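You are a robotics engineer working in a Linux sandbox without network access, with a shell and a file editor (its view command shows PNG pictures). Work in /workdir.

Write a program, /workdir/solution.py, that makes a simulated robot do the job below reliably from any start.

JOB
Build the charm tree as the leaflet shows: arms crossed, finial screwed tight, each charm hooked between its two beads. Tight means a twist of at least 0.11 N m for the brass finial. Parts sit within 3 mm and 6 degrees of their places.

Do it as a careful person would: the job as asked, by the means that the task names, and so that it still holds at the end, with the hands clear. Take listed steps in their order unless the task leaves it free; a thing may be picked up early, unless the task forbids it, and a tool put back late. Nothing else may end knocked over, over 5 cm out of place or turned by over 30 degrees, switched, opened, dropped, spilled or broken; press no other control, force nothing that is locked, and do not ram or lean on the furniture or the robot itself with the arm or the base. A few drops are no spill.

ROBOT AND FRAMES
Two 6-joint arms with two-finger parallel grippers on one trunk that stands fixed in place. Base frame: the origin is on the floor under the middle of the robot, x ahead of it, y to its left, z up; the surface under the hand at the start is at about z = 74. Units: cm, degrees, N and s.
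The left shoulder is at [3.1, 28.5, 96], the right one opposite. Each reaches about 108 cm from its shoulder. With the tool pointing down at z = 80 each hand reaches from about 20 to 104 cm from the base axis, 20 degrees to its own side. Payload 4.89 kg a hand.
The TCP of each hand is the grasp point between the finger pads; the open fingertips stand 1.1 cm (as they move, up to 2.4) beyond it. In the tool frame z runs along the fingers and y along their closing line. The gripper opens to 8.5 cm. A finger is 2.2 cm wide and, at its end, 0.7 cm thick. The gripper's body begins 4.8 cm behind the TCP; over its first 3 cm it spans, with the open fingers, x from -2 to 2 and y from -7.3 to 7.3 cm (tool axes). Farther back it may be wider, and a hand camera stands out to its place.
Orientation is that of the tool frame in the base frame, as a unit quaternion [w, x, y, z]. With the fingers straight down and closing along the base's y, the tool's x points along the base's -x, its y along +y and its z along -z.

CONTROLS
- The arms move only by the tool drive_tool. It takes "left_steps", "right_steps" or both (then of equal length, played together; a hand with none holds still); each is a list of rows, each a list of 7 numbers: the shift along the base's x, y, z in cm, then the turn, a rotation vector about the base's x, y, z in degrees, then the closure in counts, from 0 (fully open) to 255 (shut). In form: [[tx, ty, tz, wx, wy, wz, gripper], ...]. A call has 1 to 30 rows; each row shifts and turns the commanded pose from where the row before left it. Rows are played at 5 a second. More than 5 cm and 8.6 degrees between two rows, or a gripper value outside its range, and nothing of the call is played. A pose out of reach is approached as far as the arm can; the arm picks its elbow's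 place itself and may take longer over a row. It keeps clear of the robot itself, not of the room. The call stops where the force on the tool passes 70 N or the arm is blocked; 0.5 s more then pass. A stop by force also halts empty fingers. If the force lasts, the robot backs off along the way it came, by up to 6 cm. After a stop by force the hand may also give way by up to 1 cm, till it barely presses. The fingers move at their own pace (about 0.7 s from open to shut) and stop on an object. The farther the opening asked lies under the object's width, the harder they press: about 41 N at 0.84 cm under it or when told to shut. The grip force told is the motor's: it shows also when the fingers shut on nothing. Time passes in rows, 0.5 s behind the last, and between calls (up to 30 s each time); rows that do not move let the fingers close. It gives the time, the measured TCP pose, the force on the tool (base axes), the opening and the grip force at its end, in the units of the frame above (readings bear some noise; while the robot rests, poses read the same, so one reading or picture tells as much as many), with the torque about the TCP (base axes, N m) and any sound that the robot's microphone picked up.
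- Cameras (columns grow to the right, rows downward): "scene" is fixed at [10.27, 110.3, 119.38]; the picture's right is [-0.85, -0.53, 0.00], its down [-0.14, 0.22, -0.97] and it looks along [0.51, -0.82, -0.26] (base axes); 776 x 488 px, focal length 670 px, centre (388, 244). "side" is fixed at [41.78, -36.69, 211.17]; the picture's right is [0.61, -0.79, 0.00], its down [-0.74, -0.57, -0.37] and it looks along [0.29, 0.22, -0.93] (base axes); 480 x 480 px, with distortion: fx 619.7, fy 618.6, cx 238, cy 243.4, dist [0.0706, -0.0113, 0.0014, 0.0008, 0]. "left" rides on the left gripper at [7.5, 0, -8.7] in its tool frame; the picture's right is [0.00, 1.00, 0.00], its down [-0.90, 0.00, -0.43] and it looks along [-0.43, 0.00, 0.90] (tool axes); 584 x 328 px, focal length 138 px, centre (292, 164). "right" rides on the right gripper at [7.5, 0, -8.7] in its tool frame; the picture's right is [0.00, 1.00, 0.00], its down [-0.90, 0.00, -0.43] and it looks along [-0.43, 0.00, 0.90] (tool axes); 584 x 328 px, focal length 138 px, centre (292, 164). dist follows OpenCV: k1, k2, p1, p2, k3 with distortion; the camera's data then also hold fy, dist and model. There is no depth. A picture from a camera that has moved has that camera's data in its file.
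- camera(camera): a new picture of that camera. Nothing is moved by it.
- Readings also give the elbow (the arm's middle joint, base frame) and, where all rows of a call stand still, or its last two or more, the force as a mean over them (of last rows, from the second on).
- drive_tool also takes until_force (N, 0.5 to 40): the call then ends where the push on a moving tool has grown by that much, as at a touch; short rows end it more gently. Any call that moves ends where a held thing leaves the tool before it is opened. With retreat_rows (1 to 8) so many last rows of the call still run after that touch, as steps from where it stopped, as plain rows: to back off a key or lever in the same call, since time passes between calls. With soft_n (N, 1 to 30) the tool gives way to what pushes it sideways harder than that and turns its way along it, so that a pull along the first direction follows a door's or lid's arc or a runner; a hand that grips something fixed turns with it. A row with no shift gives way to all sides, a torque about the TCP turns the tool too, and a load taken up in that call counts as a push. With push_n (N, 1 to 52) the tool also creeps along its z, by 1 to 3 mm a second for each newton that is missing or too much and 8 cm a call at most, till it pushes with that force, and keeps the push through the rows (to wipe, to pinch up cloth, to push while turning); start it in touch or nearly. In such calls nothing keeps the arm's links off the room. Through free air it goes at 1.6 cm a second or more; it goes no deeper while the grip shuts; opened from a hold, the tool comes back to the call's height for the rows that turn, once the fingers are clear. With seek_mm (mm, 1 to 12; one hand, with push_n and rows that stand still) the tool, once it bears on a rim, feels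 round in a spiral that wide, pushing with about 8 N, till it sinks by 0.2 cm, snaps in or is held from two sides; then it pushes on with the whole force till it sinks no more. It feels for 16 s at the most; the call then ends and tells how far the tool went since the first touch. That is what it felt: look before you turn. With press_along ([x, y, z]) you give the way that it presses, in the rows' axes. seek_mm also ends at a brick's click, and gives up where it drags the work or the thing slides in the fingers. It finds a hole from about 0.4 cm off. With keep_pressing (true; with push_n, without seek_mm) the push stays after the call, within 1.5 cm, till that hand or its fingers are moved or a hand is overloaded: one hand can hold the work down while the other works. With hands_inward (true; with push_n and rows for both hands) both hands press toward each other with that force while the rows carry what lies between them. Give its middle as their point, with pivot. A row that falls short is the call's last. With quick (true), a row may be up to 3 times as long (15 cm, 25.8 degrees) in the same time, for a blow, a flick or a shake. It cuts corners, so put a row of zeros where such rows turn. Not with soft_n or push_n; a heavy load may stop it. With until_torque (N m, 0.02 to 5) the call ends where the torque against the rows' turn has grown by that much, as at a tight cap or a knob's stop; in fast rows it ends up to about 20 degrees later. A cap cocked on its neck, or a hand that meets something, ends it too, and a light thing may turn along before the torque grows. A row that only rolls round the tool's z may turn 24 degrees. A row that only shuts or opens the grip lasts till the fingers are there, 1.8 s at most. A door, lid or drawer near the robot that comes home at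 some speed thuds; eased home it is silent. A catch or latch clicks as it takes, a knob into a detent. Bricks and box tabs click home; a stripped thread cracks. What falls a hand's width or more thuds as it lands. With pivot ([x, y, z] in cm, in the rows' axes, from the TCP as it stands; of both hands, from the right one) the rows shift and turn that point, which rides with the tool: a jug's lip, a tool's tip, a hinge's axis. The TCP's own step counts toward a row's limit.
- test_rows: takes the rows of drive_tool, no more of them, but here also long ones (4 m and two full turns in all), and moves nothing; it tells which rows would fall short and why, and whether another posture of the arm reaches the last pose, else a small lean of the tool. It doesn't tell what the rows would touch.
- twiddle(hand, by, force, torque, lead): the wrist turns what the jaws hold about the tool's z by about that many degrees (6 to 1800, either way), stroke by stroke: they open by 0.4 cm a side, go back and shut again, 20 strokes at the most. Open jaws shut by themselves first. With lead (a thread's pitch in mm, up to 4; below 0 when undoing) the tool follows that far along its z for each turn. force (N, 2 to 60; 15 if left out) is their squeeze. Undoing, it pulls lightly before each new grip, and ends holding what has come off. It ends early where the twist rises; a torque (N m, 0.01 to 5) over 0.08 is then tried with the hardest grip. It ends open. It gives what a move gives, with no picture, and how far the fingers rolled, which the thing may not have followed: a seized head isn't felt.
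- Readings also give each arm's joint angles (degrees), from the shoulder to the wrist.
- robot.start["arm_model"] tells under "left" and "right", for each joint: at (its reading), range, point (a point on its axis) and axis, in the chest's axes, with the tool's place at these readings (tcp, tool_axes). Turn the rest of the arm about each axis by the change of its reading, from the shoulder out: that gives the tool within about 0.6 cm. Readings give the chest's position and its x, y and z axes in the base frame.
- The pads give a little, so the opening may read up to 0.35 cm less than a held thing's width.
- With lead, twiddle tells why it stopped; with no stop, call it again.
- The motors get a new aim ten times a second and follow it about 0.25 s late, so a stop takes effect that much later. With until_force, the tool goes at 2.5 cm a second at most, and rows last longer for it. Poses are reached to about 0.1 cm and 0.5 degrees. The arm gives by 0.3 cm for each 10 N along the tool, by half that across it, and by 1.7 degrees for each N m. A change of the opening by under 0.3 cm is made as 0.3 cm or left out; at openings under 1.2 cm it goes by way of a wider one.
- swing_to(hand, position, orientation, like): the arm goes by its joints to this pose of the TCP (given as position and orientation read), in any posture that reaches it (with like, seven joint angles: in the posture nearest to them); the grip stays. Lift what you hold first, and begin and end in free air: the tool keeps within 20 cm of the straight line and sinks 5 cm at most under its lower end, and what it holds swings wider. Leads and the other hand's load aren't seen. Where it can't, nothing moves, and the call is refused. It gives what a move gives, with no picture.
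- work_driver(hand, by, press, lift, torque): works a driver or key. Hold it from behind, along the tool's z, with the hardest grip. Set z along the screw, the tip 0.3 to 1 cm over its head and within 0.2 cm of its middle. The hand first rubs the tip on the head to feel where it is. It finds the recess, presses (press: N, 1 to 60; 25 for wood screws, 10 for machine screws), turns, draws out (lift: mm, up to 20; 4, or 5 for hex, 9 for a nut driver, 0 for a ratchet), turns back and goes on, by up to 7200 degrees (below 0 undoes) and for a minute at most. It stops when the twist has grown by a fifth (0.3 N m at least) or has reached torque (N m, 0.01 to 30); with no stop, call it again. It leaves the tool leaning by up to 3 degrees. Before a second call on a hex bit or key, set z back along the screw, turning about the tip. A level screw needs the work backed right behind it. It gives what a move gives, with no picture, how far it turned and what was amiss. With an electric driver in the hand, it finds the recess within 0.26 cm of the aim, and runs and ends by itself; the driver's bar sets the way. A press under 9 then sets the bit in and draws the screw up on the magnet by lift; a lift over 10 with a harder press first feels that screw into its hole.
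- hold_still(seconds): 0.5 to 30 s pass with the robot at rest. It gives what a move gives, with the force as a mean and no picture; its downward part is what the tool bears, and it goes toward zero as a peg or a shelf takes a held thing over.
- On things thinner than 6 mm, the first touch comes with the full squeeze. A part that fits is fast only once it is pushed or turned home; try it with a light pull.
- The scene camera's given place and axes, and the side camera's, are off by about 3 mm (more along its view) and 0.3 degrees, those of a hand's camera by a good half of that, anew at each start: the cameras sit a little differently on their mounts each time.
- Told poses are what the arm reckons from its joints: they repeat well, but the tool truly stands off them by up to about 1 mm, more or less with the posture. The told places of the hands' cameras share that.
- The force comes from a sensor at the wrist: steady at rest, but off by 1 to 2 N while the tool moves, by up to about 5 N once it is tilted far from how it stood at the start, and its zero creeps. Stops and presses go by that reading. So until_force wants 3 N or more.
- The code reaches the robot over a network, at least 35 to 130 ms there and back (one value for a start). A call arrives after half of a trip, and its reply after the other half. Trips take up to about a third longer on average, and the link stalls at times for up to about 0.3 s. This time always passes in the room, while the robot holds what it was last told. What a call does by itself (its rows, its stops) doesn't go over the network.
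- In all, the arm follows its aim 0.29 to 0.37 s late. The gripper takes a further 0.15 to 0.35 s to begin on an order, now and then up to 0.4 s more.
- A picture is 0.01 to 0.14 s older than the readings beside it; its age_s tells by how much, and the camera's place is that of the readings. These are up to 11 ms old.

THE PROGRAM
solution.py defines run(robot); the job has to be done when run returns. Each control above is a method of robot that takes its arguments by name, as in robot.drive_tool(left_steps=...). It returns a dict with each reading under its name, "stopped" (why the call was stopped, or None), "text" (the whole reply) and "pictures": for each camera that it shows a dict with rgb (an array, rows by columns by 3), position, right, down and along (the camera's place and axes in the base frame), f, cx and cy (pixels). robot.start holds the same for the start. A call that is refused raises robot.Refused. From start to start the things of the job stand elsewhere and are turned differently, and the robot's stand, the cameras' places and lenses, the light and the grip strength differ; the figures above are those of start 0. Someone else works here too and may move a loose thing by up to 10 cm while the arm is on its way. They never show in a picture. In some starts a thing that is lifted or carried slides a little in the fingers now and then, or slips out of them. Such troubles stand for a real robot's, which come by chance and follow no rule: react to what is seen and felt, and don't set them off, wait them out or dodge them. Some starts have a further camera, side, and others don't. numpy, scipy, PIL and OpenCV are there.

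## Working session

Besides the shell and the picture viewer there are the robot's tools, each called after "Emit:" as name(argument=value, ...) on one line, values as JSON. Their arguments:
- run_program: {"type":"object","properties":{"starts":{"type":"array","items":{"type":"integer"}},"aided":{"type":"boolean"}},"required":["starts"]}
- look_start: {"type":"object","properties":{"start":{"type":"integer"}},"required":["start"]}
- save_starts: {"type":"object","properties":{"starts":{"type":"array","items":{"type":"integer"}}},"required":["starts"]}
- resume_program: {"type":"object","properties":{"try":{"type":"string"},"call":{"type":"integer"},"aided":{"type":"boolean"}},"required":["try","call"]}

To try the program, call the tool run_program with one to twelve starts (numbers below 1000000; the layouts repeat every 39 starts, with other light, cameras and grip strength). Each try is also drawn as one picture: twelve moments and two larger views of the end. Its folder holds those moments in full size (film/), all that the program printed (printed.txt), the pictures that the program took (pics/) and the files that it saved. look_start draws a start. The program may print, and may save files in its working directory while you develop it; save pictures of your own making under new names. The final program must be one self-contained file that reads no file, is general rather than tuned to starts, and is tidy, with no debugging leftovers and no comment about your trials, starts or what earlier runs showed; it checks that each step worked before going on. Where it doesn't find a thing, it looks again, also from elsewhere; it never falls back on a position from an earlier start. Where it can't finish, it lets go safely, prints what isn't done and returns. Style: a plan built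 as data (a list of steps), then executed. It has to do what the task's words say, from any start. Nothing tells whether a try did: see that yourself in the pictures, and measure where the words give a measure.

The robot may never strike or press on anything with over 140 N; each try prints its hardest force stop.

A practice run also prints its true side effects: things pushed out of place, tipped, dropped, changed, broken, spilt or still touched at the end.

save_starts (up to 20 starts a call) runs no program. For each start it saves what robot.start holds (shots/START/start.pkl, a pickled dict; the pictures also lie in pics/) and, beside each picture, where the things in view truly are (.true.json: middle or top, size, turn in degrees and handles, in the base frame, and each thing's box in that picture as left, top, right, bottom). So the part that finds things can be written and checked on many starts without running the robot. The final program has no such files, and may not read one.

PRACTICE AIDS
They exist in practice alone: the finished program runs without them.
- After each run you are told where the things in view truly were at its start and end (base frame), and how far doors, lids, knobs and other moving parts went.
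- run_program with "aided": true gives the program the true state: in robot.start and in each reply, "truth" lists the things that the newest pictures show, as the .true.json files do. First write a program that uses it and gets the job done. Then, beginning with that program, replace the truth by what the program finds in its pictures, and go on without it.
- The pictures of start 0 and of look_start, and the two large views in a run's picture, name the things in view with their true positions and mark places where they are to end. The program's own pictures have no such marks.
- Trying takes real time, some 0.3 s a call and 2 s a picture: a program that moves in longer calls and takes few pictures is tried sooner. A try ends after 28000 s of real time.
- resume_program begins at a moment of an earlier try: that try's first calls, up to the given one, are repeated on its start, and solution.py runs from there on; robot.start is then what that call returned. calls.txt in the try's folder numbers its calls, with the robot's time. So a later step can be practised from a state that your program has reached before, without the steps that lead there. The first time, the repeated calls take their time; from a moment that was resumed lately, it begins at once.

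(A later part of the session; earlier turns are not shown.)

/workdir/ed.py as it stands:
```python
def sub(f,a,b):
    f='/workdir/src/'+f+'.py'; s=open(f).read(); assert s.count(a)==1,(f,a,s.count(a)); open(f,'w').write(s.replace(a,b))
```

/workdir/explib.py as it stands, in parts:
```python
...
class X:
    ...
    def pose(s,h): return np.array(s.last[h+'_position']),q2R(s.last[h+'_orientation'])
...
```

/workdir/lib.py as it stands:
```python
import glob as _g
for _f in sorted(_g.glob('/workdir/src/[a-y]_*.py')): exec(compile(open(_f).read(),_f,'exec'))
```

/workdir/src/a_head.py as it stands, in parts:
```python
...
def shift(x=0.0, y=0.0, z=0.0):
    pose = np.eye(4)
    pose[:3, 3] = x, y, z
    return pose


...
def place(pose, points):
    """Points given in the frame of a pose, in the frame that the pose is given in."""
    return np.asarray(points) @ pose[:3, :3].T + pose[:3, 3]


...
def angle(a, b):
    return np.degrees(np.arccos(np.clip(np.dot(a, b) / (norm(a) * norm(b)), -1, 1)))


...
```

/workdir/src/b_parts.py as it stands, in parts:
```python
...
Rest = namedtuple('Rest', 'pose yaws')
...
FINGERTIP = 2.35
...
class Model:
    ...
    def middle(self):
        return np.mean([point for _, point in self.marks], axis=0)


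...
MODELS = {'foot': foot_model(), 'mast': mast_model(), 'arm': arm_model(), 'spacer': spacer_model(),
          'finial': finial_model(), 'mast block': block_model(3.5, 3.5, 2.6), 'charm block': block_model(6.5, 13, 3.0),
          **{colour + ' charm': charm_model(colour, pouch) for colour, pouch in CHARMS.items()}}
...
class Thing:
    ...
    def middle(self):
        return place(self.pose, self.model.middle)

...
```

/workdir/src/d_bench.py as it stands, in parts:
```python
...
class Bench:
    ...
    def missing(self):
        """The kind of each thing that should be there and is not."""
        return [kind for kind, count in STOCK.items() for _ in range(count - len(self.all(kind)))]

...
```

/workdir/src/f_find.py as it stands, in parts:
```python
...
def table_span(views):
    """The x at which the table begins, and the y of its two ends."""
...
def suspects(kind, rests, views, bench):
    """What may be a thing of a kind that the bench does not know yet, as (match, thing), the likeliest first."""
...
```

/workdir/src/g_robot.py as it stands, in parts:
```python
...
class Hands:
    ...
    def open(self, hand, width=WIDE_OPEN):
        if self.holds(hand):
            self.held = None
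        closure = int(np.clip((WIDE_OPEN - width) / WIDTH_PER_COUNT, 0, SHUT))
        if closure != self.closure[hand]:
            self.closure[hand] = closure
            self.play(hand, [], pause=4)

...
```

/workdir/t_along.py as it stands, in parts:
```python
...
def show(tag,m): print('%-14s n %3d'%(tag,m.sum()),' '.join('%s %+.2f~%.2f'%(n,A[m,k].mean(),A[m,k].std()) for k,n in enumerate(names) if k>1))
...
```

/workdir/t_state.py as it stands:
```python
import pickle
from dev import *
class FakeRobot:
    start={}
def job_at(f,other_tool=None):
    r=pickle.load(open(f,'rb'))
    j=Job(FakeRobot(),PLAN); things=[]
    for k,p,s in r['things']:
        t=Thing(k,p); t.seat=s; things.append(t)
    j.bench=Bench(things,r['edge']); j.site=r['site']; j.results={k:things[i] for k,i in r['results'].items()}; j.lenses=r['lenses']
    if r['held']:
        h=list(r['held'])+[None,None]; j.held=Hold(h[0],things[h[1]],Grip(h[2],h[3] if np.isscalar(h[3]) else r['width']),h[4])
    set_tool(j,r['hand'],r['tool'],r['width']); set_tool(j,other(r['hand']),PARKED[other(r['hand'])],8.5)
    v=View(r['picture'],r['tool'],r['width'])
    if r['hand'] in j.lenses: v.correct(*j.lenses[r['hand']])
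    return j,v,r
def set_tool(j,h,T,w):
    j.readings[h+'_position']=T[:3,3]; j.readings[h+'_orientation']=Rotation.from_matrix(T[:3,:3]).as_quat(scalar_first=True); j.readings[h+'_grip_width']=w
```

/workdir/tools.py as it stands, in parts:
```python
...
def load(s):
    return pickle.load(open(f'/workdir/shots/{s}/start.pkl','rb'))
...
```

Emit:
run_program(starts=[17,5,22,30,9,12], aided=true)

```text
start 17: the program ran to its end; ended at 1352 s after 582 calls; force stops 0; side effects: none; picture: runs/029_start17/film.png
truly, at the start (base frame, cm): round black foot middle [74.2, -1.5, 75.8], turned 145.0 degrees; red mast middle [100.2, 24.8, 85.8], turned -71.0 degrees; beaded arm middle [68.3, 26.1, 74.7], turned -95.0 degrees; beaded arm middle [76.8, 24.7, 74.7], turned -98.0 degrees; red spacer middle [88.3, 29.4, 76.0], turned 50.0 degrees; yellow pouch charm middle [81.6, -19.7, 79.9], turned -97.0 degrees; yellow pouch charm middle [73.7, -26.9, 79.9], turned -97.0 degrees; red ball charm middle [67.7, -18.1, 79.9], turned -97.0 degrees; red ball charm middle [88.5, -20.5, 79.9], turned -97.0 degrees; green pouch charm middle [80.7, -27.7, 79.9], turned -97.0 degrees; green pouch charm middle [74.6, -18.9, 79.9], turned -97.0 degrees; blue ball charm middle [66.8, -26.1, 79.9], turned -97.0 degrees; blue ball charm middle [87.6, -28.5, 79.9], turned -97.0 degrees; brass finial middle [86.9, 21.7, 75.7], turned -74.0 degrees; charm block middle [77.6, -23.3, 75.5], turned -97.0 degrees
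truly, at the end (base frame, cm): round black foot middle [73.9, 0.0, 75.8], turned 135.0 degrees; red mast middle [100.2, 24.8, 85.8], turned -71.0 degrees; beaded arm middle [68.3, 26.1, 74.7], turned -95.0 degrees; beaded arm middle [76.8, 24.7, 74.7], turned -98.0 degrees; red spacer middle [64.7, 46.5, 76.0], turned -133.0 degrees; yellow pouch charm middle [81.6, -19.7, 79.9], turned -97.0 degrees; yellow pouch charm middle [73.7, -26.9, 79.9], turned -97.0 degrees; red ball charm middle [67.7, -18.1, 79.9], turned -97.0 degrees; red ball charm middle [88.5, -20.5, 79.9], turned -97.0 degrees; green pouch charm middle [80.7, -27.7, 79.9], turned -97.0 degrees; green pouch charm middle [74.6, -18.9, 79.9], turned -97.0 degrees; blue ball charm middle [66.8, -26.1, 79.9], turned -97.0 degrees; blue ball charm middle [87.6, -28.5, 79.9], turned -97.0 degrees; brass finial middle [69.3, -38.9, 75.7], turned 82.0 degrees
fetched finial err (-0.03 -0.21 -0.06) yaw 0.0 lean 0.2/1
recover the finial cannot be brought to its place as it is held
fetched finial err (0.08 -0.15 0.10) yaw 0.0 lean 0.2/1
lay the spacer is not where it should be
fetched spacer err (-0.00 -0.02 0.01) yaw 0.0 lean 0.6/0
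fetched finial err (0.05 -0.14 -0.01) yaw 0.0 lean 0.5/1
fetched spacer err (0.08 -0.02 -0.03) yaw 0.0 lean 0.9/180
recover the spacer cannot be brought to its place as it is held
fetched spacer err (0.07 0.03 -0.09) yaw 0.0 lean 1.0/179

start 5: the program ran to its end; ended at 891 s after 369 calls; force stops 0; side effects: none; picture: runs/029_start5/film.png
truly, at the start (base frame, cm): round black foot middle [65.3, 1.4, 75.8], turned 32.0 degrees; red mast middle [86.5, 10.8, 85.8], turned -113.0 degrees; beaded arm middle [68.2, 26.4, 74.7], turned 87.0 degrees; beaded arm middle [79.0, 32.1, 74.7], turned -91.0 degrees; red spacer middle [62.2, 14.7, 76.0], turned 114.0 degrees; yellow pouch charm middle [78.2, -17.1, 79.9], turned -69.0 degrees; yellow pouch charm middle [74.5, -27.1, 79.9], turned -69.0 degrees; red ball charm middle [65.1, -22.2, 79.9], turned -69.0 degrees; red ball charm middle [84.7, -14.6, 79.9], turned -69.0 degrees; green pouch charm middle [81.0, -24.6, 79.9], turned -69.0 degrees; green pouch charm middle [71.6, -19.6, 79.9], turned -69.0 degrees; blue ball charm middle [68.0, -29.6, 79.9], turned -69.0 degrees; blue ball charm middle [87.6, -22.1, 79.9], turned -69.0 degrees; brass finial middle [104.0, 24.2, 75.7], turned -58.0 degrees; charm block middle [76.3, -22.1, 75.5], turned -69.0 degrees; mast block middle [86.5, 10.8, 75.3], turned -113.0 degrees
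truly, at the end (base frame, cm): round black foot middle [69.4, 1.5, 75.8], turned 0.0 degrees; red mast middle [86.5, 10.8, 85.8], turned -113.0 degrees; beaded arm middle [68.2, 26.4, 74.7], turned 87.0 degrees; beaded arm middle [79.0, 32.1, 74.7], turned -91.0 degrees; red spacer middle [62.2, 14.7, 76.0], turned 114.0 degrees; yellow pouch charm middle [78.2, -17.1, 79.9], turned -69.0 degrees; yellow pouch charm middle [74.5, -27.1, 79.9], turned -69.0 degrees; red ball charm middle [65.1, -22.2, 79.9], turned -69.0 degrees; red ball charm middle [84.7, -14.6, 79.9], turned -69.0 degrees; green pouch charm middle [81.0, -24.6, 79.9], turned -69.0 degrees; green pouch charm middle [71.6, -19.6, 79.9], turned -69.0 degrees; blue ball charm middle [68.0, -29.6, 79.9], turned -69.0 degrees; blue ball charm middle [87.6, -22.1, 79.9], turned -69.0 degrees; brass finial middle [69.4, 1.4, 79.3], turned 161.0 degrees
fetched finial err (-0.02 -0.01 -0.00) yaw 0.0 lean 0.0/4
recover the finial cannot be brought to its place as it is held
recover the finial has moved
fetched finial err (0.08 0.07 -0.72) yaw 0.0 lean 0.3/1
recover the finial has slipped out
fetched finial err (-0.01 0.01 0.01) yaw 0.0 lean 0.4/2
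recover the finial cannot be brought to its place as it is held

start 22: the program ran to its end; ended at 1385 s after 581 calls; force stops 0; side effects: none; picture: runs/029_start22/film.png
truly, at the start (base frame, cm): round black foot middle [80.2, -0.1, 75.8], turned -2.0 degrees; red mast middle [94.5, 22.6, 85.8], turned -66.0 degrees; beaded arm middle [64.9, 25.9, 74.7], turned -82.0 degrees; beaded arm middle [74.8, 31.5, 74.7], turned -83.0 degrees; red spacer middle [86.3, 20.6, 76.0], turned 48.0 degrees; yellow pouch charm middle [81.3, -18.9, 79.9], turned -108.0 degrees; yellow pouch charm middle [72.1, -24.3, 79.9], turned -108.0 degrees; red ball charm middle [68.0, -14.5, 79.9], turned -108.0 degrees; red ball charm middle [87.9, -21.1, 79.9], turned -108.0 degrees; green pouch charm middle [78.8, -26.5, 79.9], turned -108.0 degrees; green pouch charm middle [74.7, -16.7, 79.9], turned -108.0 degrees; blue ball charm middle [65.5, -22.1, 79.9], turned -108.0 degrees; blue ball charm middle [85.4, -28.7, 79.9], turned -108.0 degrees; brass finial middle [94.5, 35.9, 75.7], turned -142.0 degrees; charm block middle [76.7, -21.6, 75.5], turned -108.0 degrees
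truly, at the end (base frame, cm): 
fetched finial err (-0.08 -0.01 0.04) yaw 0.0 lean 0.6/1
recover the finial cannot be brought to its place as it is held
fetched finial err (-0.14 0.06 0.03) yaw 0.0 lean 0.3/2
recover the finial cannot be brought to its place as it is held
recover the finial is not where it should be
fetched finial err (-0.05 -0.00 0.01) yaw 0.0 lean 0.6/1
fetched spacer err (-0.06 -0.06 0.04) yaw 0.0 lean 1.0/179
recover the spacer cannot be brought to its place as it is held
fetched spacer err (0.01 -0.00 -0.09) yaw 0.0 lean 0.8/180
fetched finial no truth
fetched spacer err (0.07 0.02 0.02) yaw 0.0 lean 0.8/179

start 30: the program ran to its end; ended at 1706 s after 725 calls; force stops 0; side effects: none; picture: runs/029_start30/film.png
truly, at the start (base frame, cm): round black foot middle [85.4, 2.9, 75.8], turned 79.0 degrees; red mast middle [93.6, 25.5, 85.8], turned -59.0 degrees; beaded arm middle [65.4, 29.0, 74.7], turned -98.0 degrees; beaded arm middle [77.7, 29.7, 74.7], turned -90.0 degrees; red spacer middle [70.2, 11.8, 76.0], turned 38.0 degrees; yellow pouch charm middle [84.6, -18.5, 79.9], turned -98.0 degrees; yellow pouch charm middle [76.6, -25.4, 79.9], turned -98.0 degrees; red ball charm middle [70.8, -16.5, 79.9], turned -98.0 degrees; red ball charm middle [91.6, -19.4, 79.9], turned -98.0 degrees; green pouch charm middle [83.5, -26.4, 79.9], turned -98.0 degrees; green pouch charm middle [77.7, -17.5, 79.9], turned -98.0 degrees; blue ball charm middle [69.6, -24.4, 79.9], turned -98.0 degrees; blue ball charm middle [90.4, -27.4, 79.9], turned -98.0 degrees; brass finial middle [85.0, 39.1, 75.7], turned 2.0 degrees; mast block middle [93.6, 25.5, 75.3], turned -59.0 degrees; charm block middle [80.6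, -21.9, 75.5], turned -98.0 degrees
truly, at the end (base frame, cm): round black foot middle [75.5, 0.1, 75.8], turned 45.0 degrees; red mast middle [93.6, 25.5, 85.8], turned -59.0 degrees; beaded arm middle [65.4, 29.0, 74.7], turned -98.0 degrees; beaded arm middle [77.7, 29.7, 74.7], turned -90.0 degrees; red spacer middle [75.3, -37.5, 76.0], turned 101.0 degrees; yellow pouch charm middle [84.6, -18.5, 79.9], turned -98.0 degrees; yellow pouch charm middle [76.6, -25.4, 79.9], turned -98.0 degrees; red ball charm middle [70.8, -16.5, 79.9], turned -98.0 degrees; red ball charm middle [91.6, -19.4, 79.9], turned -98.0 degrees; green pouch charm middle [83.5, -26.4, 79.9], turned -98.0 degrees; green pouch charm middle [77.7, -17.5, 79.9], turned -98.0 degrees; blue ball charm middle [69.6, -24.4, 79.9], turned -98.0 degrees; blue ball charm middle [90.4, -27.4, 79.9], turned -98.0 degrees; brass finial middle [64.8, -35.7, 75.7], turned -22.0 degrees
fetched finial err (-0.04 -0.06 -0.01) yaw 0.0 lean 0.4/1
recover the finial cannot be brought to its place as it is held
fetched finial err (-0.09 -0.02 -0.06) yaw 0.0 lean 0.4/1
recover the finial cannot be brought to its place as it is held
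fetched finial err (0.36 -0.14 0.40) yaw 0.0 lean 0.4/52
fetched spacer err (0.02 -0.08 0.09) yaw 0.0 lean 0.6/179
recover the spacer cannot be brought to its place as it is held
fetched spacer err (-0.12 -0.06 -0.01) yaw 0.0 lean 0.8/179
lay the finial is not where it should be
fetched finial err (-0.00 -0.05 0.04) yaw 0.0 lean 1.5/2
recover the finial cannot be brought to its place as it is held
fetched finial err (-0.04 0.06 0.19) yaw 0.0 lean 0.8/0
fetched spacer err (-0.05 -0.03 0.01) yaw 0.0 lean 1.2/1
recover the spacer cannot be brought to its place as it is held
fetched spacer err (-0.05 0.03 0.00) yaw 0.0 lean 1.6/1

start 9: the program ran to its end; ended at 1116 s after 461 calls; force stops 0; side effects: none; picture: runs/029_start9/film.png
truly, at the start (base frame, cm): round black foot middle [90.9, 10.8, 75.8], turned -7.0 degrees; red mast middle [93.3, 29.4, 85.8], turned -119.0 degrees; beaded arm middle [74.5, 32.1, 74.7], turned -92.0 degrees; beaded arm middle [83.2, 37.2, 74.7], turned -84.0 degrees; red spacer middle [73.6, 8.5, 76.0], turned -49.0 degrees; yellow pouch charm middle [84.0, -6.9, 79.9], turned -97.0 degrees; yellow pouch charm middle [76.0, -13.9, 79.9], turned -97.0 degrees; red ball charm middle [70.1, -5.1, 79.9], turned -97.0 degrees; red ball charm middle [90.9, -7.8, 79.9], turned -97.0 degrees; green pouch charm middle [82.9, -14.8, 79.9], turned -97.0 degrees; green pouch charm middle [77.0, -6.0, 79.9], turned -97.0 degrees; blue ball charm middle [69.1, -13.0, 79.9], turned -97.0 degrees; blue ball charm middle [89.9, -15.7, 79.9], turned -97.0 degrees; brass finial middle [104.4, 45.0, 75.7], turned -107.0 degrees; mast block middle [93.3, 29.4, 75.3], turned -119.0 degrees; charm block middle [80.0, -10.4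, 75.5], turned -97.0 degrees
truly, at the end (base frame, cm): round black foot middle [83.4, 13.6, 75.8], turned 0.0 degrees; red mast middle [93.3, 29.4, 85.8], turned -119.0 degrees; beaded arm middle [74.5, 32.1, 74.7], turned -92.0 degrees; beaded arm middle [83.2, 37.2, 74.7], turned -84.0 degrees; red spacer middle [73.6, 8.5, 76.0], turned -49.0 degrees; yellow pouch charm middle [84.0, -6.9, 79.9], turned -97.0 degrees; yellow pouch charm middle [76.0, -13.9, 79.9], turned -97.0 degrees; red ball charm middle [70.1, -5.1, 79.9], turned -97.0 degrees; red ball charm middle [90.9, -7.8, 79.9], turned -97.0 degrees; green pouch charm middle [82.9, -14.8, 79.9], turned -97.0 degrees; green pouch charm middle [77.0, -6.0, 79.9], turned -97.0 degrees; blue ball charm middle [69.1, -13.0, 79.9], turned -97.0 degrees; blue ball charm middle [89.9, -15.7, 79.9], turned -97.0 degrees; brass finial middle [84.2, 13.1, 79.3], turned 178.0 degrees
lay the finial has slipped out
lay the finial has slipped out
fetched finial err (0.07 -0.02 0.05) yaw 0.0 lean 0.3/1
recover the finial cannot be brought to its place as it is held
recover no finial is seen that can be brought to its place
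recover no finial is seen that can be brought to its place
recover no finial is seen that can be brought to its place

start 12: the program ran to its end; ended at 1505 s after 602 calls; force stops 0; side effects: none; picture: runs/029_start12/film.png
truly, at the start (base frame, cm): round black foot middle [76.1, 4.1, 75.8], turned 81.0 degrees; red mast middle [95.4, 16.2, 85.8], turned -80.0 degrees; beaded arm middle [67.2, 30.8, 74.7], turned -88.0 degrees; beaded arm middle [76.1, 28.8, 74.7], turned -85.0 degrees; red spacer middle [83.0, 18.1, 76.0], turned -170.0 degrees; yellow pouch charm middle [83.0, -9.6, 79.9], turned -86.0 degrees; yellow pouch charm middle [76.6, -18.1, 79.9], turned -86.0 degrees; red ball charm middle [69.1, -10.6, 79.9], turned -86.0 degrees; red ball charm middle [90.0, -9.2, 79.9], turned -86.0 degrees; green pouch charm middle [83.6, -17.6, 79.9], turned -86.0 degrees; green pouch charm middle [76.0, -10.1, 79.9], turned -86.0 degrees; blue ball charm middle [69.6, -18.6, 79.9], turned -86.0 degrees; blue ball charm middle [90.6, -17.1, 79.9], turned -86.0 degrees; brass finial middle [82.1, 29.0, 75.7], turned -102.0 degrees; charm block middle [79.8, -13.9, 75.5], turned -86.0 degrees
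truly, at the end (base frame, cm): round black foot middle [69.5, 4.5, 75.8], turned 45.0 degrees; red mast middle [95.4, 16.2, 85.8], turned -80.0 degrees; beaded arm middle [67.2, 30.8, 74.7], turned -88.0 degrees; beaded arm middle [76.1, 28.8, 74.7], turned -85.0 degrees; red spacer middle [75.3, -30.0, 76.0], turned -78.0 degrees; yellow pouch charm middle [83.0, -9.6, 79.9], turned -86.0 degrees; yellow pouch charm middle [76.6, -18.1, 79.9], turned -86.0 degrees; red ball charm middle [69.1, -10.6, 79.9], turned -86.0 degrees; red ball charm middle [90.0, -9.2, 79.9], turned -86.0 degrees; green pouch charm middle [83.6, -17.6, 79.9], turned -86.0 degrees; green pouch charm middle [76.0, -10.1, 79.9], turned -86.0 degrees; blue ball charm middle [69.6, -18.6, 79.9], turned -86.0 degrees; blue ball charm middle [90.6, -17.1, 79.9], turned -86.0 degrees; brass finial middle [64.7, -30.0, 75.7], turned 1.0 degrees
fetched finial err (-0.11 -0.02 -0.09) yaw 0.0 lean 0.3/1
recover the finial cannot be brought to its place as it is held
recover the finial is not where it should be
recover the finial is not where it should be
fetched finial err (0.01 0.04 0.01) yaw 0.0 lean 0.4/1
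fetched spacer err (-0.04 0.06 0.03) yaw 0.0 lean 0.0/180
recover the spacer cannot be brought to its place as it is held
fetched spacer err (-0.01 -0.04 -0.17) yaw 0.0 lean 0.5/179
fetched finial err (0.03 0.02 -0.07) yaw 0.0 lean 0.5/1
fetched spacer err (0.03 0.03 -0.14) yaw 0.0 lean 0.1/180
```

```bash
cd /workdir && grep -v "look v" runs/029_start30/log.txt | grep -E "choose|SETBACK|LAID|FETCHED|study|took|locate|gauge" | cut -c1-175 | awk '/LAID 1/{exit} {print}' | tail -75
```

```text
 367.1 c154   locate 1 moved (-0.16 -0.08 0.00) finial err (-0.10 0.00 0.00) yaw 0.0 lean 128.0/128 match 0.78
 371.6 c157   locate 1 moved (0.02 0.02 0.00) finial err (-0.08 0.01 0.00) yaw 0.0 lean 128.0/128 match 0.67
 376.0 c161   gauge (0.00 -0.00 0.00) turn -0.0 before finial err (-0.11 -0.09 0.02) yaw 0.0 lean 128.3/128 after finial err (-0.11 -0.09 0.02) yaw 0.0 lean 128.3/128
 376.0 c161   took finial right 2.96 F (-0.2 -1.4 -1.4)
 376.0 c161   choose finial {} right cost 1.2 lean 128 tilt 48 width 2.95 closing 90 to lean 0 0.2s
 384.1 c164   gauge (0.00 0.00 -0.11) turn -0.0 before finial err (-0.04 -0.06 0.10) yaw 0.0 lean 0.3/1 after finial err (-0.04 -0.06 -0.01) yaw 0.0 lean 0.4/1
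 384.1 c164 == FETCHED finial err (-0.04 -0.06 -0.01) yaw 0.0 lean 0.4/1
 384.1 c164   choose finial {} None 0.1s
 384.1 c164 SETBACK in aim the finial cannot be brought to its place as it is held
 384.1 c164 SETBACK in set_down the finial cannot be brought to its place as it is held
 384.1 c164 !! SETBACK recover the finial cannot be brought to its place as it is held
 385.7 c165   choose finial {} None 0.1s
 385.7 c165 SETBACK in aim the finial cannot be brought to its place as it is held
 385.7 c165 SETBACK in set_down the finial cannot be brought to its place as it is held
 451.9 c191   study False loose (75.2 -0.2 87.4) (68.7 3.0 86.1) finial err (-19.81 12.89 10.58) yaw 0.0 lean 133.3/128 match 0.04
 465.7 c197   study True loose (88.0 -10.2 75.1) (87.8 -10.0 75.5) finial err (-0.08 -0.10 0.00) yaw 0.0 lean 128.0/128 match 0.74
 465.7 c197   choose finial {} None 0.1s
 465.7 c197   choose finial {'rescue': True} right cost 10.4 lean 128 tilt 2 width 2.95 closing 90 to lean 128 0.8s
 485.6 c201   locate 1 moved (0.02 0.13 0.00) finial err (-0.07 0.04 0.00) yaw 0.0 lean 128.0/128 match 0.81
 490.1 c204   locate 1 moved (0.02 -0.01 0.00) finial err (-0.05 0.03 0.00) yaw 0.0 lean 128.0/128 match 0.87
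 494.8 c208   gauge (0.00 0.00 0.00) turn 0.0 before finial err (-0.01 -0.04 -0.03) yaw 0.0 lean 127.9/128 after finial err (-0.01 -0.04 -0.03) yaw 0.0 lean 127.9/128
 494.8 c208   took finial right 3.01 F (0.0 -1.1 -0.7)
 494.8 c208   choose finial {} right cost 5.4 lean 128 tilt 2 width 2.95 closing 90 to lean 128 0.6s
 501.0 c210   gauge (0.00 0.00 0.00) turn 0.0 before finial err (-0.05 0.01 0.04) yaw 0.0 lean 128.2/128 after finial err (-0.05 0.01 0.04) yaw 0.0 lean 128.2/128
 510.5 c215   locate 1 moved (-0.09 -0.05 0.00) finial err (-0.07 0.05 0.00) yaw 0.0 lean 128.0/128 match 0.80
 534.0 c224   study True loose (64.6 -36.0 75.5) (64.6 -36.1 75.5) finial err (-0.10 -0.00 0.00) yaw 0.0 lean 128.0/128 match 0.80
 534.0 c224   choose finial {} right cost 4.0 lean 128 tilt 48 width 2.95 closing 90 to lean 0 0.6s
 551.5 c229   locate 1 moved (0.06 0.17 0.00) finial err (-0.04 0.17 0.00) yaw 0.0 lean 128.0/128 match 0.78
 555.8 c232   locate 1 moved (0.00 -0.01 0.00) finial err (-0.03 0.17 0.00) yaw 0.0 lean 128.0/128 match 0.76
 560.2 c236   gauge (0.00 0.00 0.00) turn -0.0 before finial err (-0.14 0.09 -0.04) yaw 0.0 lean 127.7/128 after finial err (-0.14 0.09 -0.04) yaw 0.0 lean 127.7/128
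 560.2 c236   took finial right 2.96 F (0.6 -3.3 -1.2)
 560.2 c236   choose finial {} right cost 1.0 lean 128 tilt 48 width 2.95 closing 90 to lean 0 0.5s
 566.8 c238   gauge (0.01 0.00 -0.20) turn -0.0 before finial err (-0.10 -0.02 0.14) yaw 0.0 lean 0.4/1 after finial err (-0.09 -0.02 -0.06) yaw 0.0 lean 0.4/1
 566.8 c238 == FETCHED finial err (-0.09 -0.02 -0.06) yaw 0.0 lean 0.4/1
 566.8 c238   choose finial {} None 0.1s
 566.8 c238 SETBACK in aim the finial cannot be brought to its place as it is held
 566.8 c238 SETBACK in set_down the finial cannot be brought to its place as it is held
 566.8 c238 !! SETBACK recover the finial cannot be brought to its place as it is held
 568.4 c239   choose finial {} None 0.2s
 568.4 c239 SETBACK in aim the finial cannot be brought to its place as it is held
 568.4 c239 SETBACK in set_down the finial cannot be brought to its place as it is held
 663.8 c279   study True loose (74.7 -0.0 86.4) (74.5 -0.1 79.1) finial err (-0.43 -0.53 0.14) yaw 0.0 lean 51.0/0 match 0.45
 663.8 c279   choose finial {} left cost 1.6 lean 51 tilt 32 width 2.95 closing 90 to lean 1 1.5s
 684.8 c283   locate 1 moved (0.04 -0.09 0.00) finial err (-0.38 -0.61 0.14) yaw 0.0 lean 51.0/0 match 0.48
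 689.1 c286   locate 1 moved (0.06 0.04 0.00) finial err (-0.33 -0.57 0.14) yaw 0.0 lean 51.0/0 match 0.32
 693.7 c290   gauge (0.02 -0.02 -0.24) turn -0.0 before finial err (-0.38 -0.52 0.20) yaw 0.0 lean 51.3/4 after finial err (-0.36 -0.53 -0.04) yaw 0.0 lean 51.3/4
 695.0 c292   gauge (0.00 0.00 0.00) turn 0.0 before finial err (-0.34 -0.52 -0.04) yaw 0.0 lean 51.3/4 after finial err (-0.34 -0.52 -0.04) yaw 0.0 lean 51.3/4
 695.0 c292   took finial left 3.01 F (-1.0 -0.9 -0.5)
 695.0 c292   choose finial {} left cost 0.9 lean 51 tilt 32 width 2.95 closing 90 to lean 1 0.3s
 699.3 c294   gauge (0.00 0.00 0.00) turn 0.0 before finial err (0.36 -0.14 0.40) yaw 0.0 lean 0.4/52 after finial err (0.36 -0.14 0.40) yaw 0.0 lean 0.4/52
 699.3 c294 == FETCHED finial err (0.36 -0.14 0.40) yaw 0.0 lean 0.4/52
 699.3 c294   choose finial {} left cost 2.1 lean 0 tilt 20 width 2.95 closing 90 to lean 0 0.3s
 704.5 c296   gauge (0.00 0.00 0.00) turn 0.0 before finial err (0.20 -0.36 0.40) yaw 0.0 lean 0.4/52 after finial err (0.20 -0.36 0.40) yaw 0.0 lean 0.4/52
 712.6 c301   locate 1 moved (0.31 -0.48 0.00) finial err (0.42 -0.63 -0.20) yaw 0.0 lean 0.0/47 match 0.77
 712.6 c301   choose spacer {'rescue': True} right cost 7.3 lean 0 tilt 60 width 2.40 closing 90 to lean 90 2.7s
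 732.5 c306   locate 1 moved (-0.11 0.23 0.00) spacer err (-0.16 0.05 0.00) yaw 0.0 lean 0.0/0 match 0.78
 736.8 c309   locate 1 moved (0.01 0.01 0.00) spacer err (-0.15 0.06 0.00) yaw 0.0 lean 0.0/0 match 0.57
 741.4 c313   gauge (0.00 0.00 0.00) turn -0.0 before spacer err (-0.26 0.06 -0.02) yaw 0.0 lean 0.0/0 after spacer err (-0.26 0.06 -0.02) yaw 0.0 lean 0.0/0
 741.4 c313   took spacer right 2.4 F (1.6 -4.2 -0.9)
 741.4 c313   choose spacer {} right cost 4.0 lean 0 tilt 60 width 2.40 closing 90 to lean 90 0.1s
 749.6 c316   gauge (-0.00 0.01 -0.13) turn 0.0 before spacer err (-0.02 -0.01 0.18) yaw 0.0 lean 90.0/90 after spacer err (-0.02 -0.01 0.05) yaw 0.0 lean 89.9/90
 758.3 c321   locate 1 moved (-0.21 0.23 0.00) spacer err (-0.07 -0.12 0.00) yaw 0.0 lean 90.0/90 match 0.81
 790.2 c330   study True loose (70.1 16.8 75.2) (70.0 16.8 75.2) spacer err (-0.04 -0.09 0.00) yaw 0.0 lean 90.0/90 match 0.81
 790.2 c330   choose spacer {'rescue': True} None 1.8s
 790.2 c330   choose spacer {'rescue': True} None 1.2s
 790.2 c330   choose spacer {'rescue': True} None 1.6s
 790.2 c330   choose spacer {'rescue': True} None 1.5s
 790.2 c330   choose spacer {'rescue': True} None 1.5s
 790.2 c330   choose spacer {'rescue': True} None 1.0s
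 790.2 c330   choose spacer {'rescue': True} None 1.1s
 790.2 c330   choose spacer {'rescue': True} None 1.7s
 790.2 c330   choose spacer {'rescue': True} None 1.2s
 790.2 c330   choose spacer {'rescue': True} None 1.2s
 790.2 c330   choose spacer {'rescue': True} None 1.3s
 790.2 c330   choose spacer {'rescue': True} None 1.4s
```

```bash
cd /workdir && grep -v "look v" runs/029_start9/log.txt | grep -E "choose|SETBACK|LAID|FETCHED|study|took|survey" | cut -c1-175 | head -70
```

```text
  22.0 c014 survey 16 things; tree 0 [] []
  22.0 c014   choose foot {} left cost 2.0 lean 0 tilt 20 width 4.00 closing 90 to lean 0 0.4s
  66.4 c024   took foot left 4.0 F (-0.4 -0.2 -12.7)
  66.4 c024   choose foot {} left cost 1.0 lean 0 tilt 20 width 4.00 closing 90 to lean 0 0.2s
  78.0 c031   choose finial {'rescue': True} left cost 4.4 lean 0 tilt 35 width 2.95 closing 90 to lean 85 4.2s
  96.8 c041   took finial left 2.92 F (-0.1 -0.4 -0.8)
  96.8 c041   choose finial {} left cost 3.3 lean 0 tilt 35 width 2.95 closing 90 to lean 85 2.6s
 144.8 c057   study True loose (71.2 -25.6 75.5) (71.1 -25.5 75.5) finial err (0.04 0.05 0.01) yaw 0.0 lean 85.0/85 match 0.81
 144.8 c057   choose finial {'rescue': True} right cost 6.0 lean 85 tilt 5 width 2.95 closing 90 to lean 128 0.7s
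 169.1 c069   took finial right 2.92 F (-0.4 0.3 -0.4)
 169.1 c069   choose finial {} right cost 2.7 lean 85 tilt 5 width 2.95 closing 90 to lean 128 0.1s
 214.7 c087   study True loose (70.9 -25.6 75.5) (70.9 -25.6 75.5) finial err (0.09 0.06 0.00) yaw 0.0 lean 128.0/128 match 0.79
 214.7 c087   choose finial {'rescue': True} right cost 11.6 lean 128 tilt 38 width 3.19 closing 47 to lean 128 2.4s
 230.6 c096 SETBACK in take the finial has slipped out
 230.6 c096 !! SETBACK lay the finial has slipped out
 284.4 c120   study True loose (69.2 -26.3 75.1) (69.3 -26.3 75.5) finial err (0.04 -0.04 0.00) yaw 0.0 lean 128.0/128 match 0.82
 284.4 c120 survey 16 things; tree 1 [] ['finial']
 284.4 c120   choose finial {'rescue': True} left cost 9.5 lean 128 tilt 20 width 3.33 closing 40 to lean 128 2.6s
 300.8 c129 SETBACK in take the finial has slipped out
 300.8 c129 !! SETBACK lay the finial has slipped out
 360.4 c154   study True loose (69.2 -26.2 75.1) (69.2 -26.1 75.5) finial err (0.06 0.04 0.00) yaw 0.0 lean 128.0/128 match 0.83
 360.4 c154 survey 16 things; tree 1 [] ['finial']
 360.4 c154   choose finial {'rescue': True} left cost 7.9 lean 128 tilt 20 width 3.39 closing 38 to lean 128 0.8s
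 376.8 c164   took finial left 3.2 F (0.1 -0.6 -1.5)
 376.8 c164   choose finial {} left cost 1.8 lean 128 tilt 20 width 3.39 closing 38 to lean 128 0.4s
 392.9 c171 == LAID 0 finial foot (87.5 21.7 75.5) lean 128
 441.4 c193   study True loose (87.5 21.7 75.5) (87.5 21.9 75.5) finial err (0.05 0.02 0.00) yaw 0.0 lean 128.0/128 match 0.81
 441.4 c193 survey 16 things; tree 1 [] ['finial']
 441.4 c193   choose finial {} None 0.2s
 441.4 c193   choose finial {'rescue': True} left cost 12.6 lean 128 tilt 20 width 3.39 closing 38 to lean 128 0.8s
 462.1 c203   took finial left 3.2 F (0.0 -0.3 -1.2)
 462.1 c203   choose finial {} left cost 5.7 lean 128 tilt 20 width 3.39 closing 38 to lean 128 0.4s
 497.9 c217   study True loose (69.9 -29.9 75.5) (70.0 -30.1 75.5) finial err (0.05 0.02 0.00) yaw 0.0 lean 128.0/128 match 0.86
 497.9 c217   choose finial {} right cost 4.8 lean 128 tilt 38 width 2.95 closing 90 to lean 0 10.6s
 531.9 c229   took finial right 2.96 F (0.9 0.1 0.1)
 531.9 c229   choose finial {} right cost 1.3 lean 128 tilt 38 width 2.95 closing 90 to lean 0 9.6s
 558.1 c232 == FETCHED finial err (0.07 -0.02 0.05) yaw 0.0 lean 0.3/1
 558.1 c232   choose finial {} None 0.1s
 558.1 c232 SETBACK in aim the finial cannot be brought to its place as it is held
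 558.1 c232 SETBACK in set_down the finial cannot be brought to its place as it is held
 558.1 c232 !! SETBACK recover the finial cannot be brought to its place as it is held
 559.8 c233   choose finial {} None 0.1s
 559.8 c233 SETBACK in aim the finial cannot be brought to its place as it is held
 559.8 c233 SETBACK in set_down the finial cannot be brought to its place as it is held
 653.4 c272   study False loose (83.5 13.6 92.0) (79.7 13.0 97.4) finial err (-5.00 -0.31 18.10) yaw 0.0 lean 92.2/0 match 0.06
 678.2 c279   study False loose (81.5 76.1 75.5) (80.3 77.4 74.1) finial err (-4.49 64.45 -5.36) yaw 0.0 lean 101.9/0 match 0.11
 692.9 c285   study False loose (66.6 76.7 75.1) (68.2 77.4 74.0) finial err (-15.57 63.97 -5.15) yaw 0.0 lean 73.7/0 match 0.15
 707.9 c291   study False loose (69.6 76.7 75.1) (72.0 77.5 74.1) finial err (-11.78 63.96 -5.29) yaw 0.0 lean 95.1/0 match 0.13
 721.8 c297   study False loose (74.1 76.6 75.1) (72.5 77.4 74.1) finial err (-11.07 64.25 -5.21) yaw 0.0 lean 86.5/0 match 0.14
 721.8 c297 survey 15 things; tree 1 ['finial'] []
 721.8 c297 !! SETBACK recover no finial is seen that can be brought to its place
 803.9 c333   study False loose (82.0 76.1 75.5) (81.2 77.4 74.2) finial err (-2.46 64.45 -5.34) yaw 0.0 lean 111.3/0 match 0.10
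 818.8 c339   study False loose (65.9 76.1 75.5) (70.4 77.4 74.5) finial err (-14.21 63.93 -5.03) yaw 0.0 lean 109.4/0 match 0.14
 832.7 c345   study False loose (72.9 76.0 75.5) (70.3 77.4 74.3) finial err (-14.33 63.94 -5.12) yaw 0.0 lean 104.0/0 match 0.18
 850.4 c351   study False loose (70.0 76.0 75.5) (73.4 77.3 74.4) finial err (-10.31 64.09 -5.30) yaw 0.0 lean 129.3/0 match 0.13
 850.4 c351 survey 15 things; tree 1 ['finial'] []
 850.4 c351 !! SETBACK recover no finial is seen that can be brought to its place
 930.2 c386   study False loose (81.8 76.6 75.1) (80.6 77.5 74.2) finial err (-2.99 64.34 -4.91) yaw 0.0 lean 75.6/0 match 0.10
 945.2 c392   study False loose (66.1 76.7 75.1) (69.3 77.4 74.0) finial err (-14.46 63.96 -5.12) yaw 0.0 lean 71.8/0 match 0.14
 960.2 c398   study False loose (73.6 76.7 75.1) (71.9 77.5 74.1) finial err (-12.90 64.33 -5.32) yaw 0.0 lean 97.4/0 match 0.14
 979.0 c405   study False loose (69.7 76.6 75.1) (72.3 77.4 74.3) finial err (-12.44 64.27 -5.15) yaw 0.0 lean 102.3/0 match 0.11
 979.0 c405 survey 15 things; tree 1 ['finial'] []
 979.0 c405 !! SETBACK recover no finial is seen that can be brought to its place
1059.2 c441   study False loose (83.7 76.1 75.5) (85.2 77.4 74.1) finial err (0.46 64.39 -5.41) yaw 0.0 lean 110.6/0 match 0.13
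1074.8 c447   study False loose (81.6 76.7 75.1) (81.4 77.5 74.3) finial err (-2.38 64.09 -5.25) yaw 0.0 lean 114.8/0 match 0.13
1094.6 c454   study False loose (66.6 76.6 75.1) (69.2 77.4 74.0) finial err (-14.60 63.95 -5.01) yaw 0.0 lean 65.0/0 match 0.17
1108.6 c460   study False loose (73.4 76.0 75.5) (70.3 77.3 74.3) finial err (-13.30 64.17 -4.89) yaw 0.0 lean 80.6/0 match 0.16
1108.6 c460 survey 15 things; tree 1 ['finial'] []
```

```bash
cd /workdir && python3 - <<'E'
import glob,re
for f in sorted(glob.glob('runs/02[89]_start*/log.txt')):
    last=None
    for l in open(f):
        m=re.search(r"choose (finial|spacer) \{.*\} (left|right) cost \S+ lean (\d+) tilt (\d+) width (\S+) closing (\d+)",l)
        if m and (last is None or last[0]!='held'): last=('pick',m.groups())
        if last and last[0]=='pick' and (' took ' in l or 'SETBACK in take' in l):
            g=last[1]
            if g[5]!='90' or 'SETBACK' in l: print(f[5:-8],g[0],'lean',g[2],'tilt',g[3],'w',g[4],'closing',g[5],'->',l[12:70].strip())
            last=None
E
cat > t_tmp.py <<'E'
from t_state import *
import glob,time
np.set_printoptions(precision=1,suppress=True,linewidth=200)
fs=sorted(glob.glob('runs/029_start9/v[0-9]*.pkl')); L=[f for f in fs if pickle.load(open(f,'rb'))['tag'].startswith('look_around')][-12:]
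views=[job_at(f)[1] for f in L]; j=job_at(L[-1])[0]; j.bench.ends=table_span(views[:6])[1]; print(j.bench.ends,j.bench.missing())
R=MODELS['finial'].rests
for hs in ((0,),(0,1.6),(0,2.6),(0,1.6,3.0)):
    t0=time.time(); S=suspects('finial',[Rest(shift(z=h)@r.pose,r.yaws) for h in hs for r in R],views,j.bench)
    print(hs,'%.0fs'%(time.time()-t0),[('%.2f'%a,t.middle()) for a,t in S[:5]])
E
python3 t_tmp.py
```

```text
028_start22 finial lean 90 tilt 20 w 3.17 closing 120 -> took finial left 3.08 F (-0.2 -0.2 -1.2)
028_start22 finial lean 90 tilt 20 w 3.23 closing 135 -> took finial left 3.0 F (0.1 -0.4 -0.8)
028_start22 finial lean 90 tilt 20 w 3.23 closing 135 -> took finial left 3.0 F (0.8 -0.5 -1.0)
028_start22 finial lean 90 tilt 40 w 3.40 closing 180 -> took finial left 3.36 F (0.9 -1.3 -0.8)
028_start22 finial lean 90 tilt 40 w 3.58 closing 165 -> took finial left 3.55 F (1.0 -0.8 -1.2)
028_start22 finial lean 90 tilt 20 w 3.58 closing 165 -> took finial left 3.55 F (0.1 -1.0 -0.7)
028_start5 finial lean 90 tilt 20 w 3.52 closing 150 -> took finial left 3.47 F (-0.7 -1.3 -0.2)
028_start5 finial lean 90 tilt 20 w 3.52 closing 150 -> SETBACK in take the finial is not rightly in the fingers
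028_start5 finial lean 90 tilt 40 w 3.17 closing 60 -> took finial left 3.07 F (-1.5 -2.0 -0.4)
028_start5 finial lean 90 tilt 20 w 3.52 closing 150 -> took finial left 3.47 F (0.0 0.4 -0.6)
028_start5 finial lean 82 tilt 32 w 3.13 closing 105 -> SETBACK in take the right hand met something
028_start5 finial lean 90 tilt 40 w 2.95 closing 90 -> SETBACK in take the left hand met something
028_start5 finial lean 90 tilt 40 w 2.95 closing 90 -> SETBACK in take the left hand met something
029_start12 finial lean 128 tilt 20 w 3.39 closing 38 -> took finial right 3.13 F (-0.8 -0.2 -1.5)
029_start12 finial lean 128 tilt 20 w 3.33 closing 140 -> took finial right 3.13 F (-0.5 0.0 -1.8)
029_start12 finial lean 160 tilt 60 w 2.95 closing 90 -> SETBACK in take the finial is not where it should be
029_start12 spacer lean 90 tilt 20 w 4.00 closing 0 -> took spacer right 3.99 F (0.2 0.0 -1.6)
029_start12 spacer lean 90 tilt 20 w 4.00 closing 0 -> took spacer right 3.99 F (-0.5 0.1 -1.0)
029_start17 finial lean 128 tilt 20 w 3.39 closing 142 -> took finial left 3.12 F (-0.8 -0.5 -1.1)
029_start17 finial lean 128 tilt 20 w 3.39 closing 142 -> took finial right 3.16 F (0.1 2.1 -0.3)
029_start17 spacer lean 0 tilt 45 w 2.40 closing 90 -> SETBACK in take the spacer is not where it should be
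029_start17 spacer lean 90 tilt 20 w 4.00 closing 0 -> took spacer left 4.0 F (-0.3 -0.4 -0.6)
029_start17 spacer lean 90 tilt 20 w 4.00 closing 0 -> took spacer left 4.0 F (-0.4 -0.6 -0.1)
029_start22 finial lean 128 tilt 20 w 3.39 closing 38 -> took finial right 3.17 F (0.5 0.7 -1.3)
029_start22 finial lean 128 tilt 20 w 3.39 closing 38 -> took finial left 3.19 F (0.5 0.6 -1.2)
029_start30 finial lean 128 tilt 20 w 3.39 closing 38 -> took finial right 3.12 F (-0.1 -1.1 -0.3)
029_start30 finial lean 128 tilt 20 w 3.33 closing 140 -> took finial right 3.17 F (-0.5 -2.0 -0.8)
029_start30 spacer lean 90 tilt 20 w 4.00 closing 0 -> took spacer left 4.0 F (-0.1 -1.7 0.6)
029_start30 spacer lean 90 tilt 20 w 4.38 closing 165 -> took spacer right 4.0 F (-1.5 -1.2 -0.9)
029_start5 finial lean 128 tilt 20 w 3.39 closing 38 -> took finial left 3.17 F (-1.3 -0.1 -0.9)
029_start5 finial lean 128 tilt 20 w 3.33 closing 40 -> took finial right 3.2 F (0.2 0.1 -0.9)
029_start5 finial lean 6 tilt 6 w 2.95 closing 90 -> SETBACK in take the finial has moved
029_start9 finial lean 128 tilt 38 w 3.19 closing 47 -> SETBACK in take the finial has slipped out
029_start9 finial lean 128 tilt 20 w 3.33 closing 40 -> SETBACK in take the finial has slipped out
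029_start9 finial lean 128 tilt 20 w 3.39 closing 38 -> took finial left 3.2 F (0.1 -0.6 -1.5)
029_start9 finial lean 128 tilt 20 w 3.39 closing 38 -> took finial left 3.2 F (0.0 -0.3 -1.2)
[-46.   89.5] ['finial']
(0,) 2s [('0.10', array([83.7, 76.1, 75.5])), ('0.09', array([81.6, 76.7, 75.1])), ('0.09', array([81.5, 76.1, 75.5])), ('0.08', array([81.5, 76.1, 75.5])), ('0.08', array([66.6, 76.6, 75.1]))]
(0, 1.6) 3s [('0.18', array([84.7, 12.9, 77.1])), ('0.17', array([84.6, 13.2, 77.1])), ('0.14', array([84.7, 13.1, 76.7])), ('0.10', array([83.7, 76.1, 75.5])), ('0.09', array([81.6, 76.7, 75.1]))]
(0, 2.6) 3s [('0.38', array([84.3, 13.3, 78.1])), ('0.36', array([84.3, 13.2, 78.1])), ('0.30', array([84.3, 13.2, 77.7])), ('0.10', array([83.7, 76.1, 75.5])), ('0.09', array([81.6, 76.7, 75.1]))]
(0, 1.6, 3.0) 5s [('0.49', array([84.2, 13.1, 78.5])), ('0.48', array([84.3, 13.2, 78.5])), ('0.41', array([84.2, 13.2, 78.1])), ('0.18', array([84.7, 12.9, 77.1])), ('0.17', array([84.6, 13.2, 77.1]))]
```

```bash
cd /workdir && cat t_seek.py && python3 - <<'E'
from ed import sub
sub('b_parts','''        across = place(inv(pose), outline)[:, 1]
''','''        points = place(inv(pose), outline)
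        across = points[points[:, 2] < FINGERTIP, 1]
''')
sub('h_job','''        """Look from close by at the few places where a missing part, maybe fallen, seems to show."""
        tried = []
        for _, thing in suspects(kind, MODELS[kind].rests, views, self.bench):
''','''        """Look from close by at the few places where a missing part seems to show, on the table or on a block."""
        rests, tried = [Rest(shift(z=up) @ pose, yaws) for up in (0, 2.4) for pose, yaws in MODELS[kind].rests], []
        for _, thing in suspects(kind, rests, views, self.bench):
''')
E
python3 - <<'E'
from lib import *
for k in ('finial','spacer'): print(sorted({(round(angle(g.pose[:3,1],(0,0,1))),round(float(g.width),2)) for g in MODELS[k].rescues}))
E
```

```text
# rough guesses on the survey views of run 014
from t_state import *
from t_find import load_views
import glob,time,sys
np.set_printoptions(precision=1,suppress=True,linewidth=200)
for d in sorted(glob.glob('runs/014_start*[0-9]')):
    fs=[f for f in sorted(glob.glob(d+'/v[0-9]*.pkl')) if pickle.load(open(f,'rb'))['tag'].startswith('look_around')][-12:]
    js=[job_at(f) for f in fs]; views=[x[1] for x in js]
    tr=[t for t in pickle.load(open(d+'/truth.pkl','rb')) if t['name'] in KINDS]
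    b=Bench((),*table_span(views))
    fallen=[]
    for t in tr:
        k=KINDS[t['name']]
        if t['centre'][2]<70: continue
        if k in('foot','arm') or 'block' in k: b.things.append(true_thing(t))
        else: fallen.append(t)
    for x in js[0][0].bench.things:
        if 'block' in x.kind and not b.all(x.kind): b.things.append(x)
    base=list(b.things)
    for t in fallen:
        k=KINDS[t['name']]
        # the others are known if upright
        b.things=base+[true_thing(u) for u in fallen if u is not t and u.get('tilt',0)<10]
        t0=time.time(); sus=suspects(k,MODELS[k].rests,views,b); tried=[]; rank=None
        for m,th in sus:
            if all(norm(th.middle()-q)>2 for q in tried):
                tried.append(th.middle())
                e=norm(place(th.pose,(0,0,{'mast':11.15,'spacer':2,'finial':1.7}.get(k,-4.52)))-t['centre']) if t.get('tilt',0)<10 or 'charm' not in k else max(0,norm(th.middle()-t['centre'])-1.1)
                if e<2.5 and rank is None: rank=(len(tried),round(e,1),round(m,2))
        print(d[5:],'%-12s'%k,np.array(t['centre']),'tilt',t.get('tilt',0),'rank',rank,'of',len(tried),'%.1fs'%(time.time()-t0),flush=True)
[(5, 3.49), (16, 3.58), (30, 3.51), (38, 3.13), (40, 3.1), (40, 3.33), (45, 3.12), (45, 3.21), (45, 3.22), (47, 3.14), (47, 3.19), (56, 3.18), (60, 3.17), (67, 3.16), (75, 3.13), (78, 3.09), (90, 2.95), (90, 2.98), (102, 3.09), (105, 3.13), (113, 3.16), (120, 3.17), (124, 3.18), (133, 3.14), (133, 3.19), (135, 3.12), (135, 3.21), (135, 3.22), (140, 3.1), (140, 3.33), (142, 3.13), (150, 3.51), (164, 3.58), (175, 3.49)]
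[(0, 4.0), (15, 4.38), (30, 4.46), (45, 4.21), (45, 4.24), (60, 3.75), (60, 3.83), (75, 2.32), (75, 2.88), (75, 3.22), (90, 2.4), (105, 2.32), (105, 2.88), (105, 3.22), (120, 3.75), (120, 3.83), (135, 4.21), (135, 4.24), (150, 4.46), (165, 4.38), (180, 4.0)]
```

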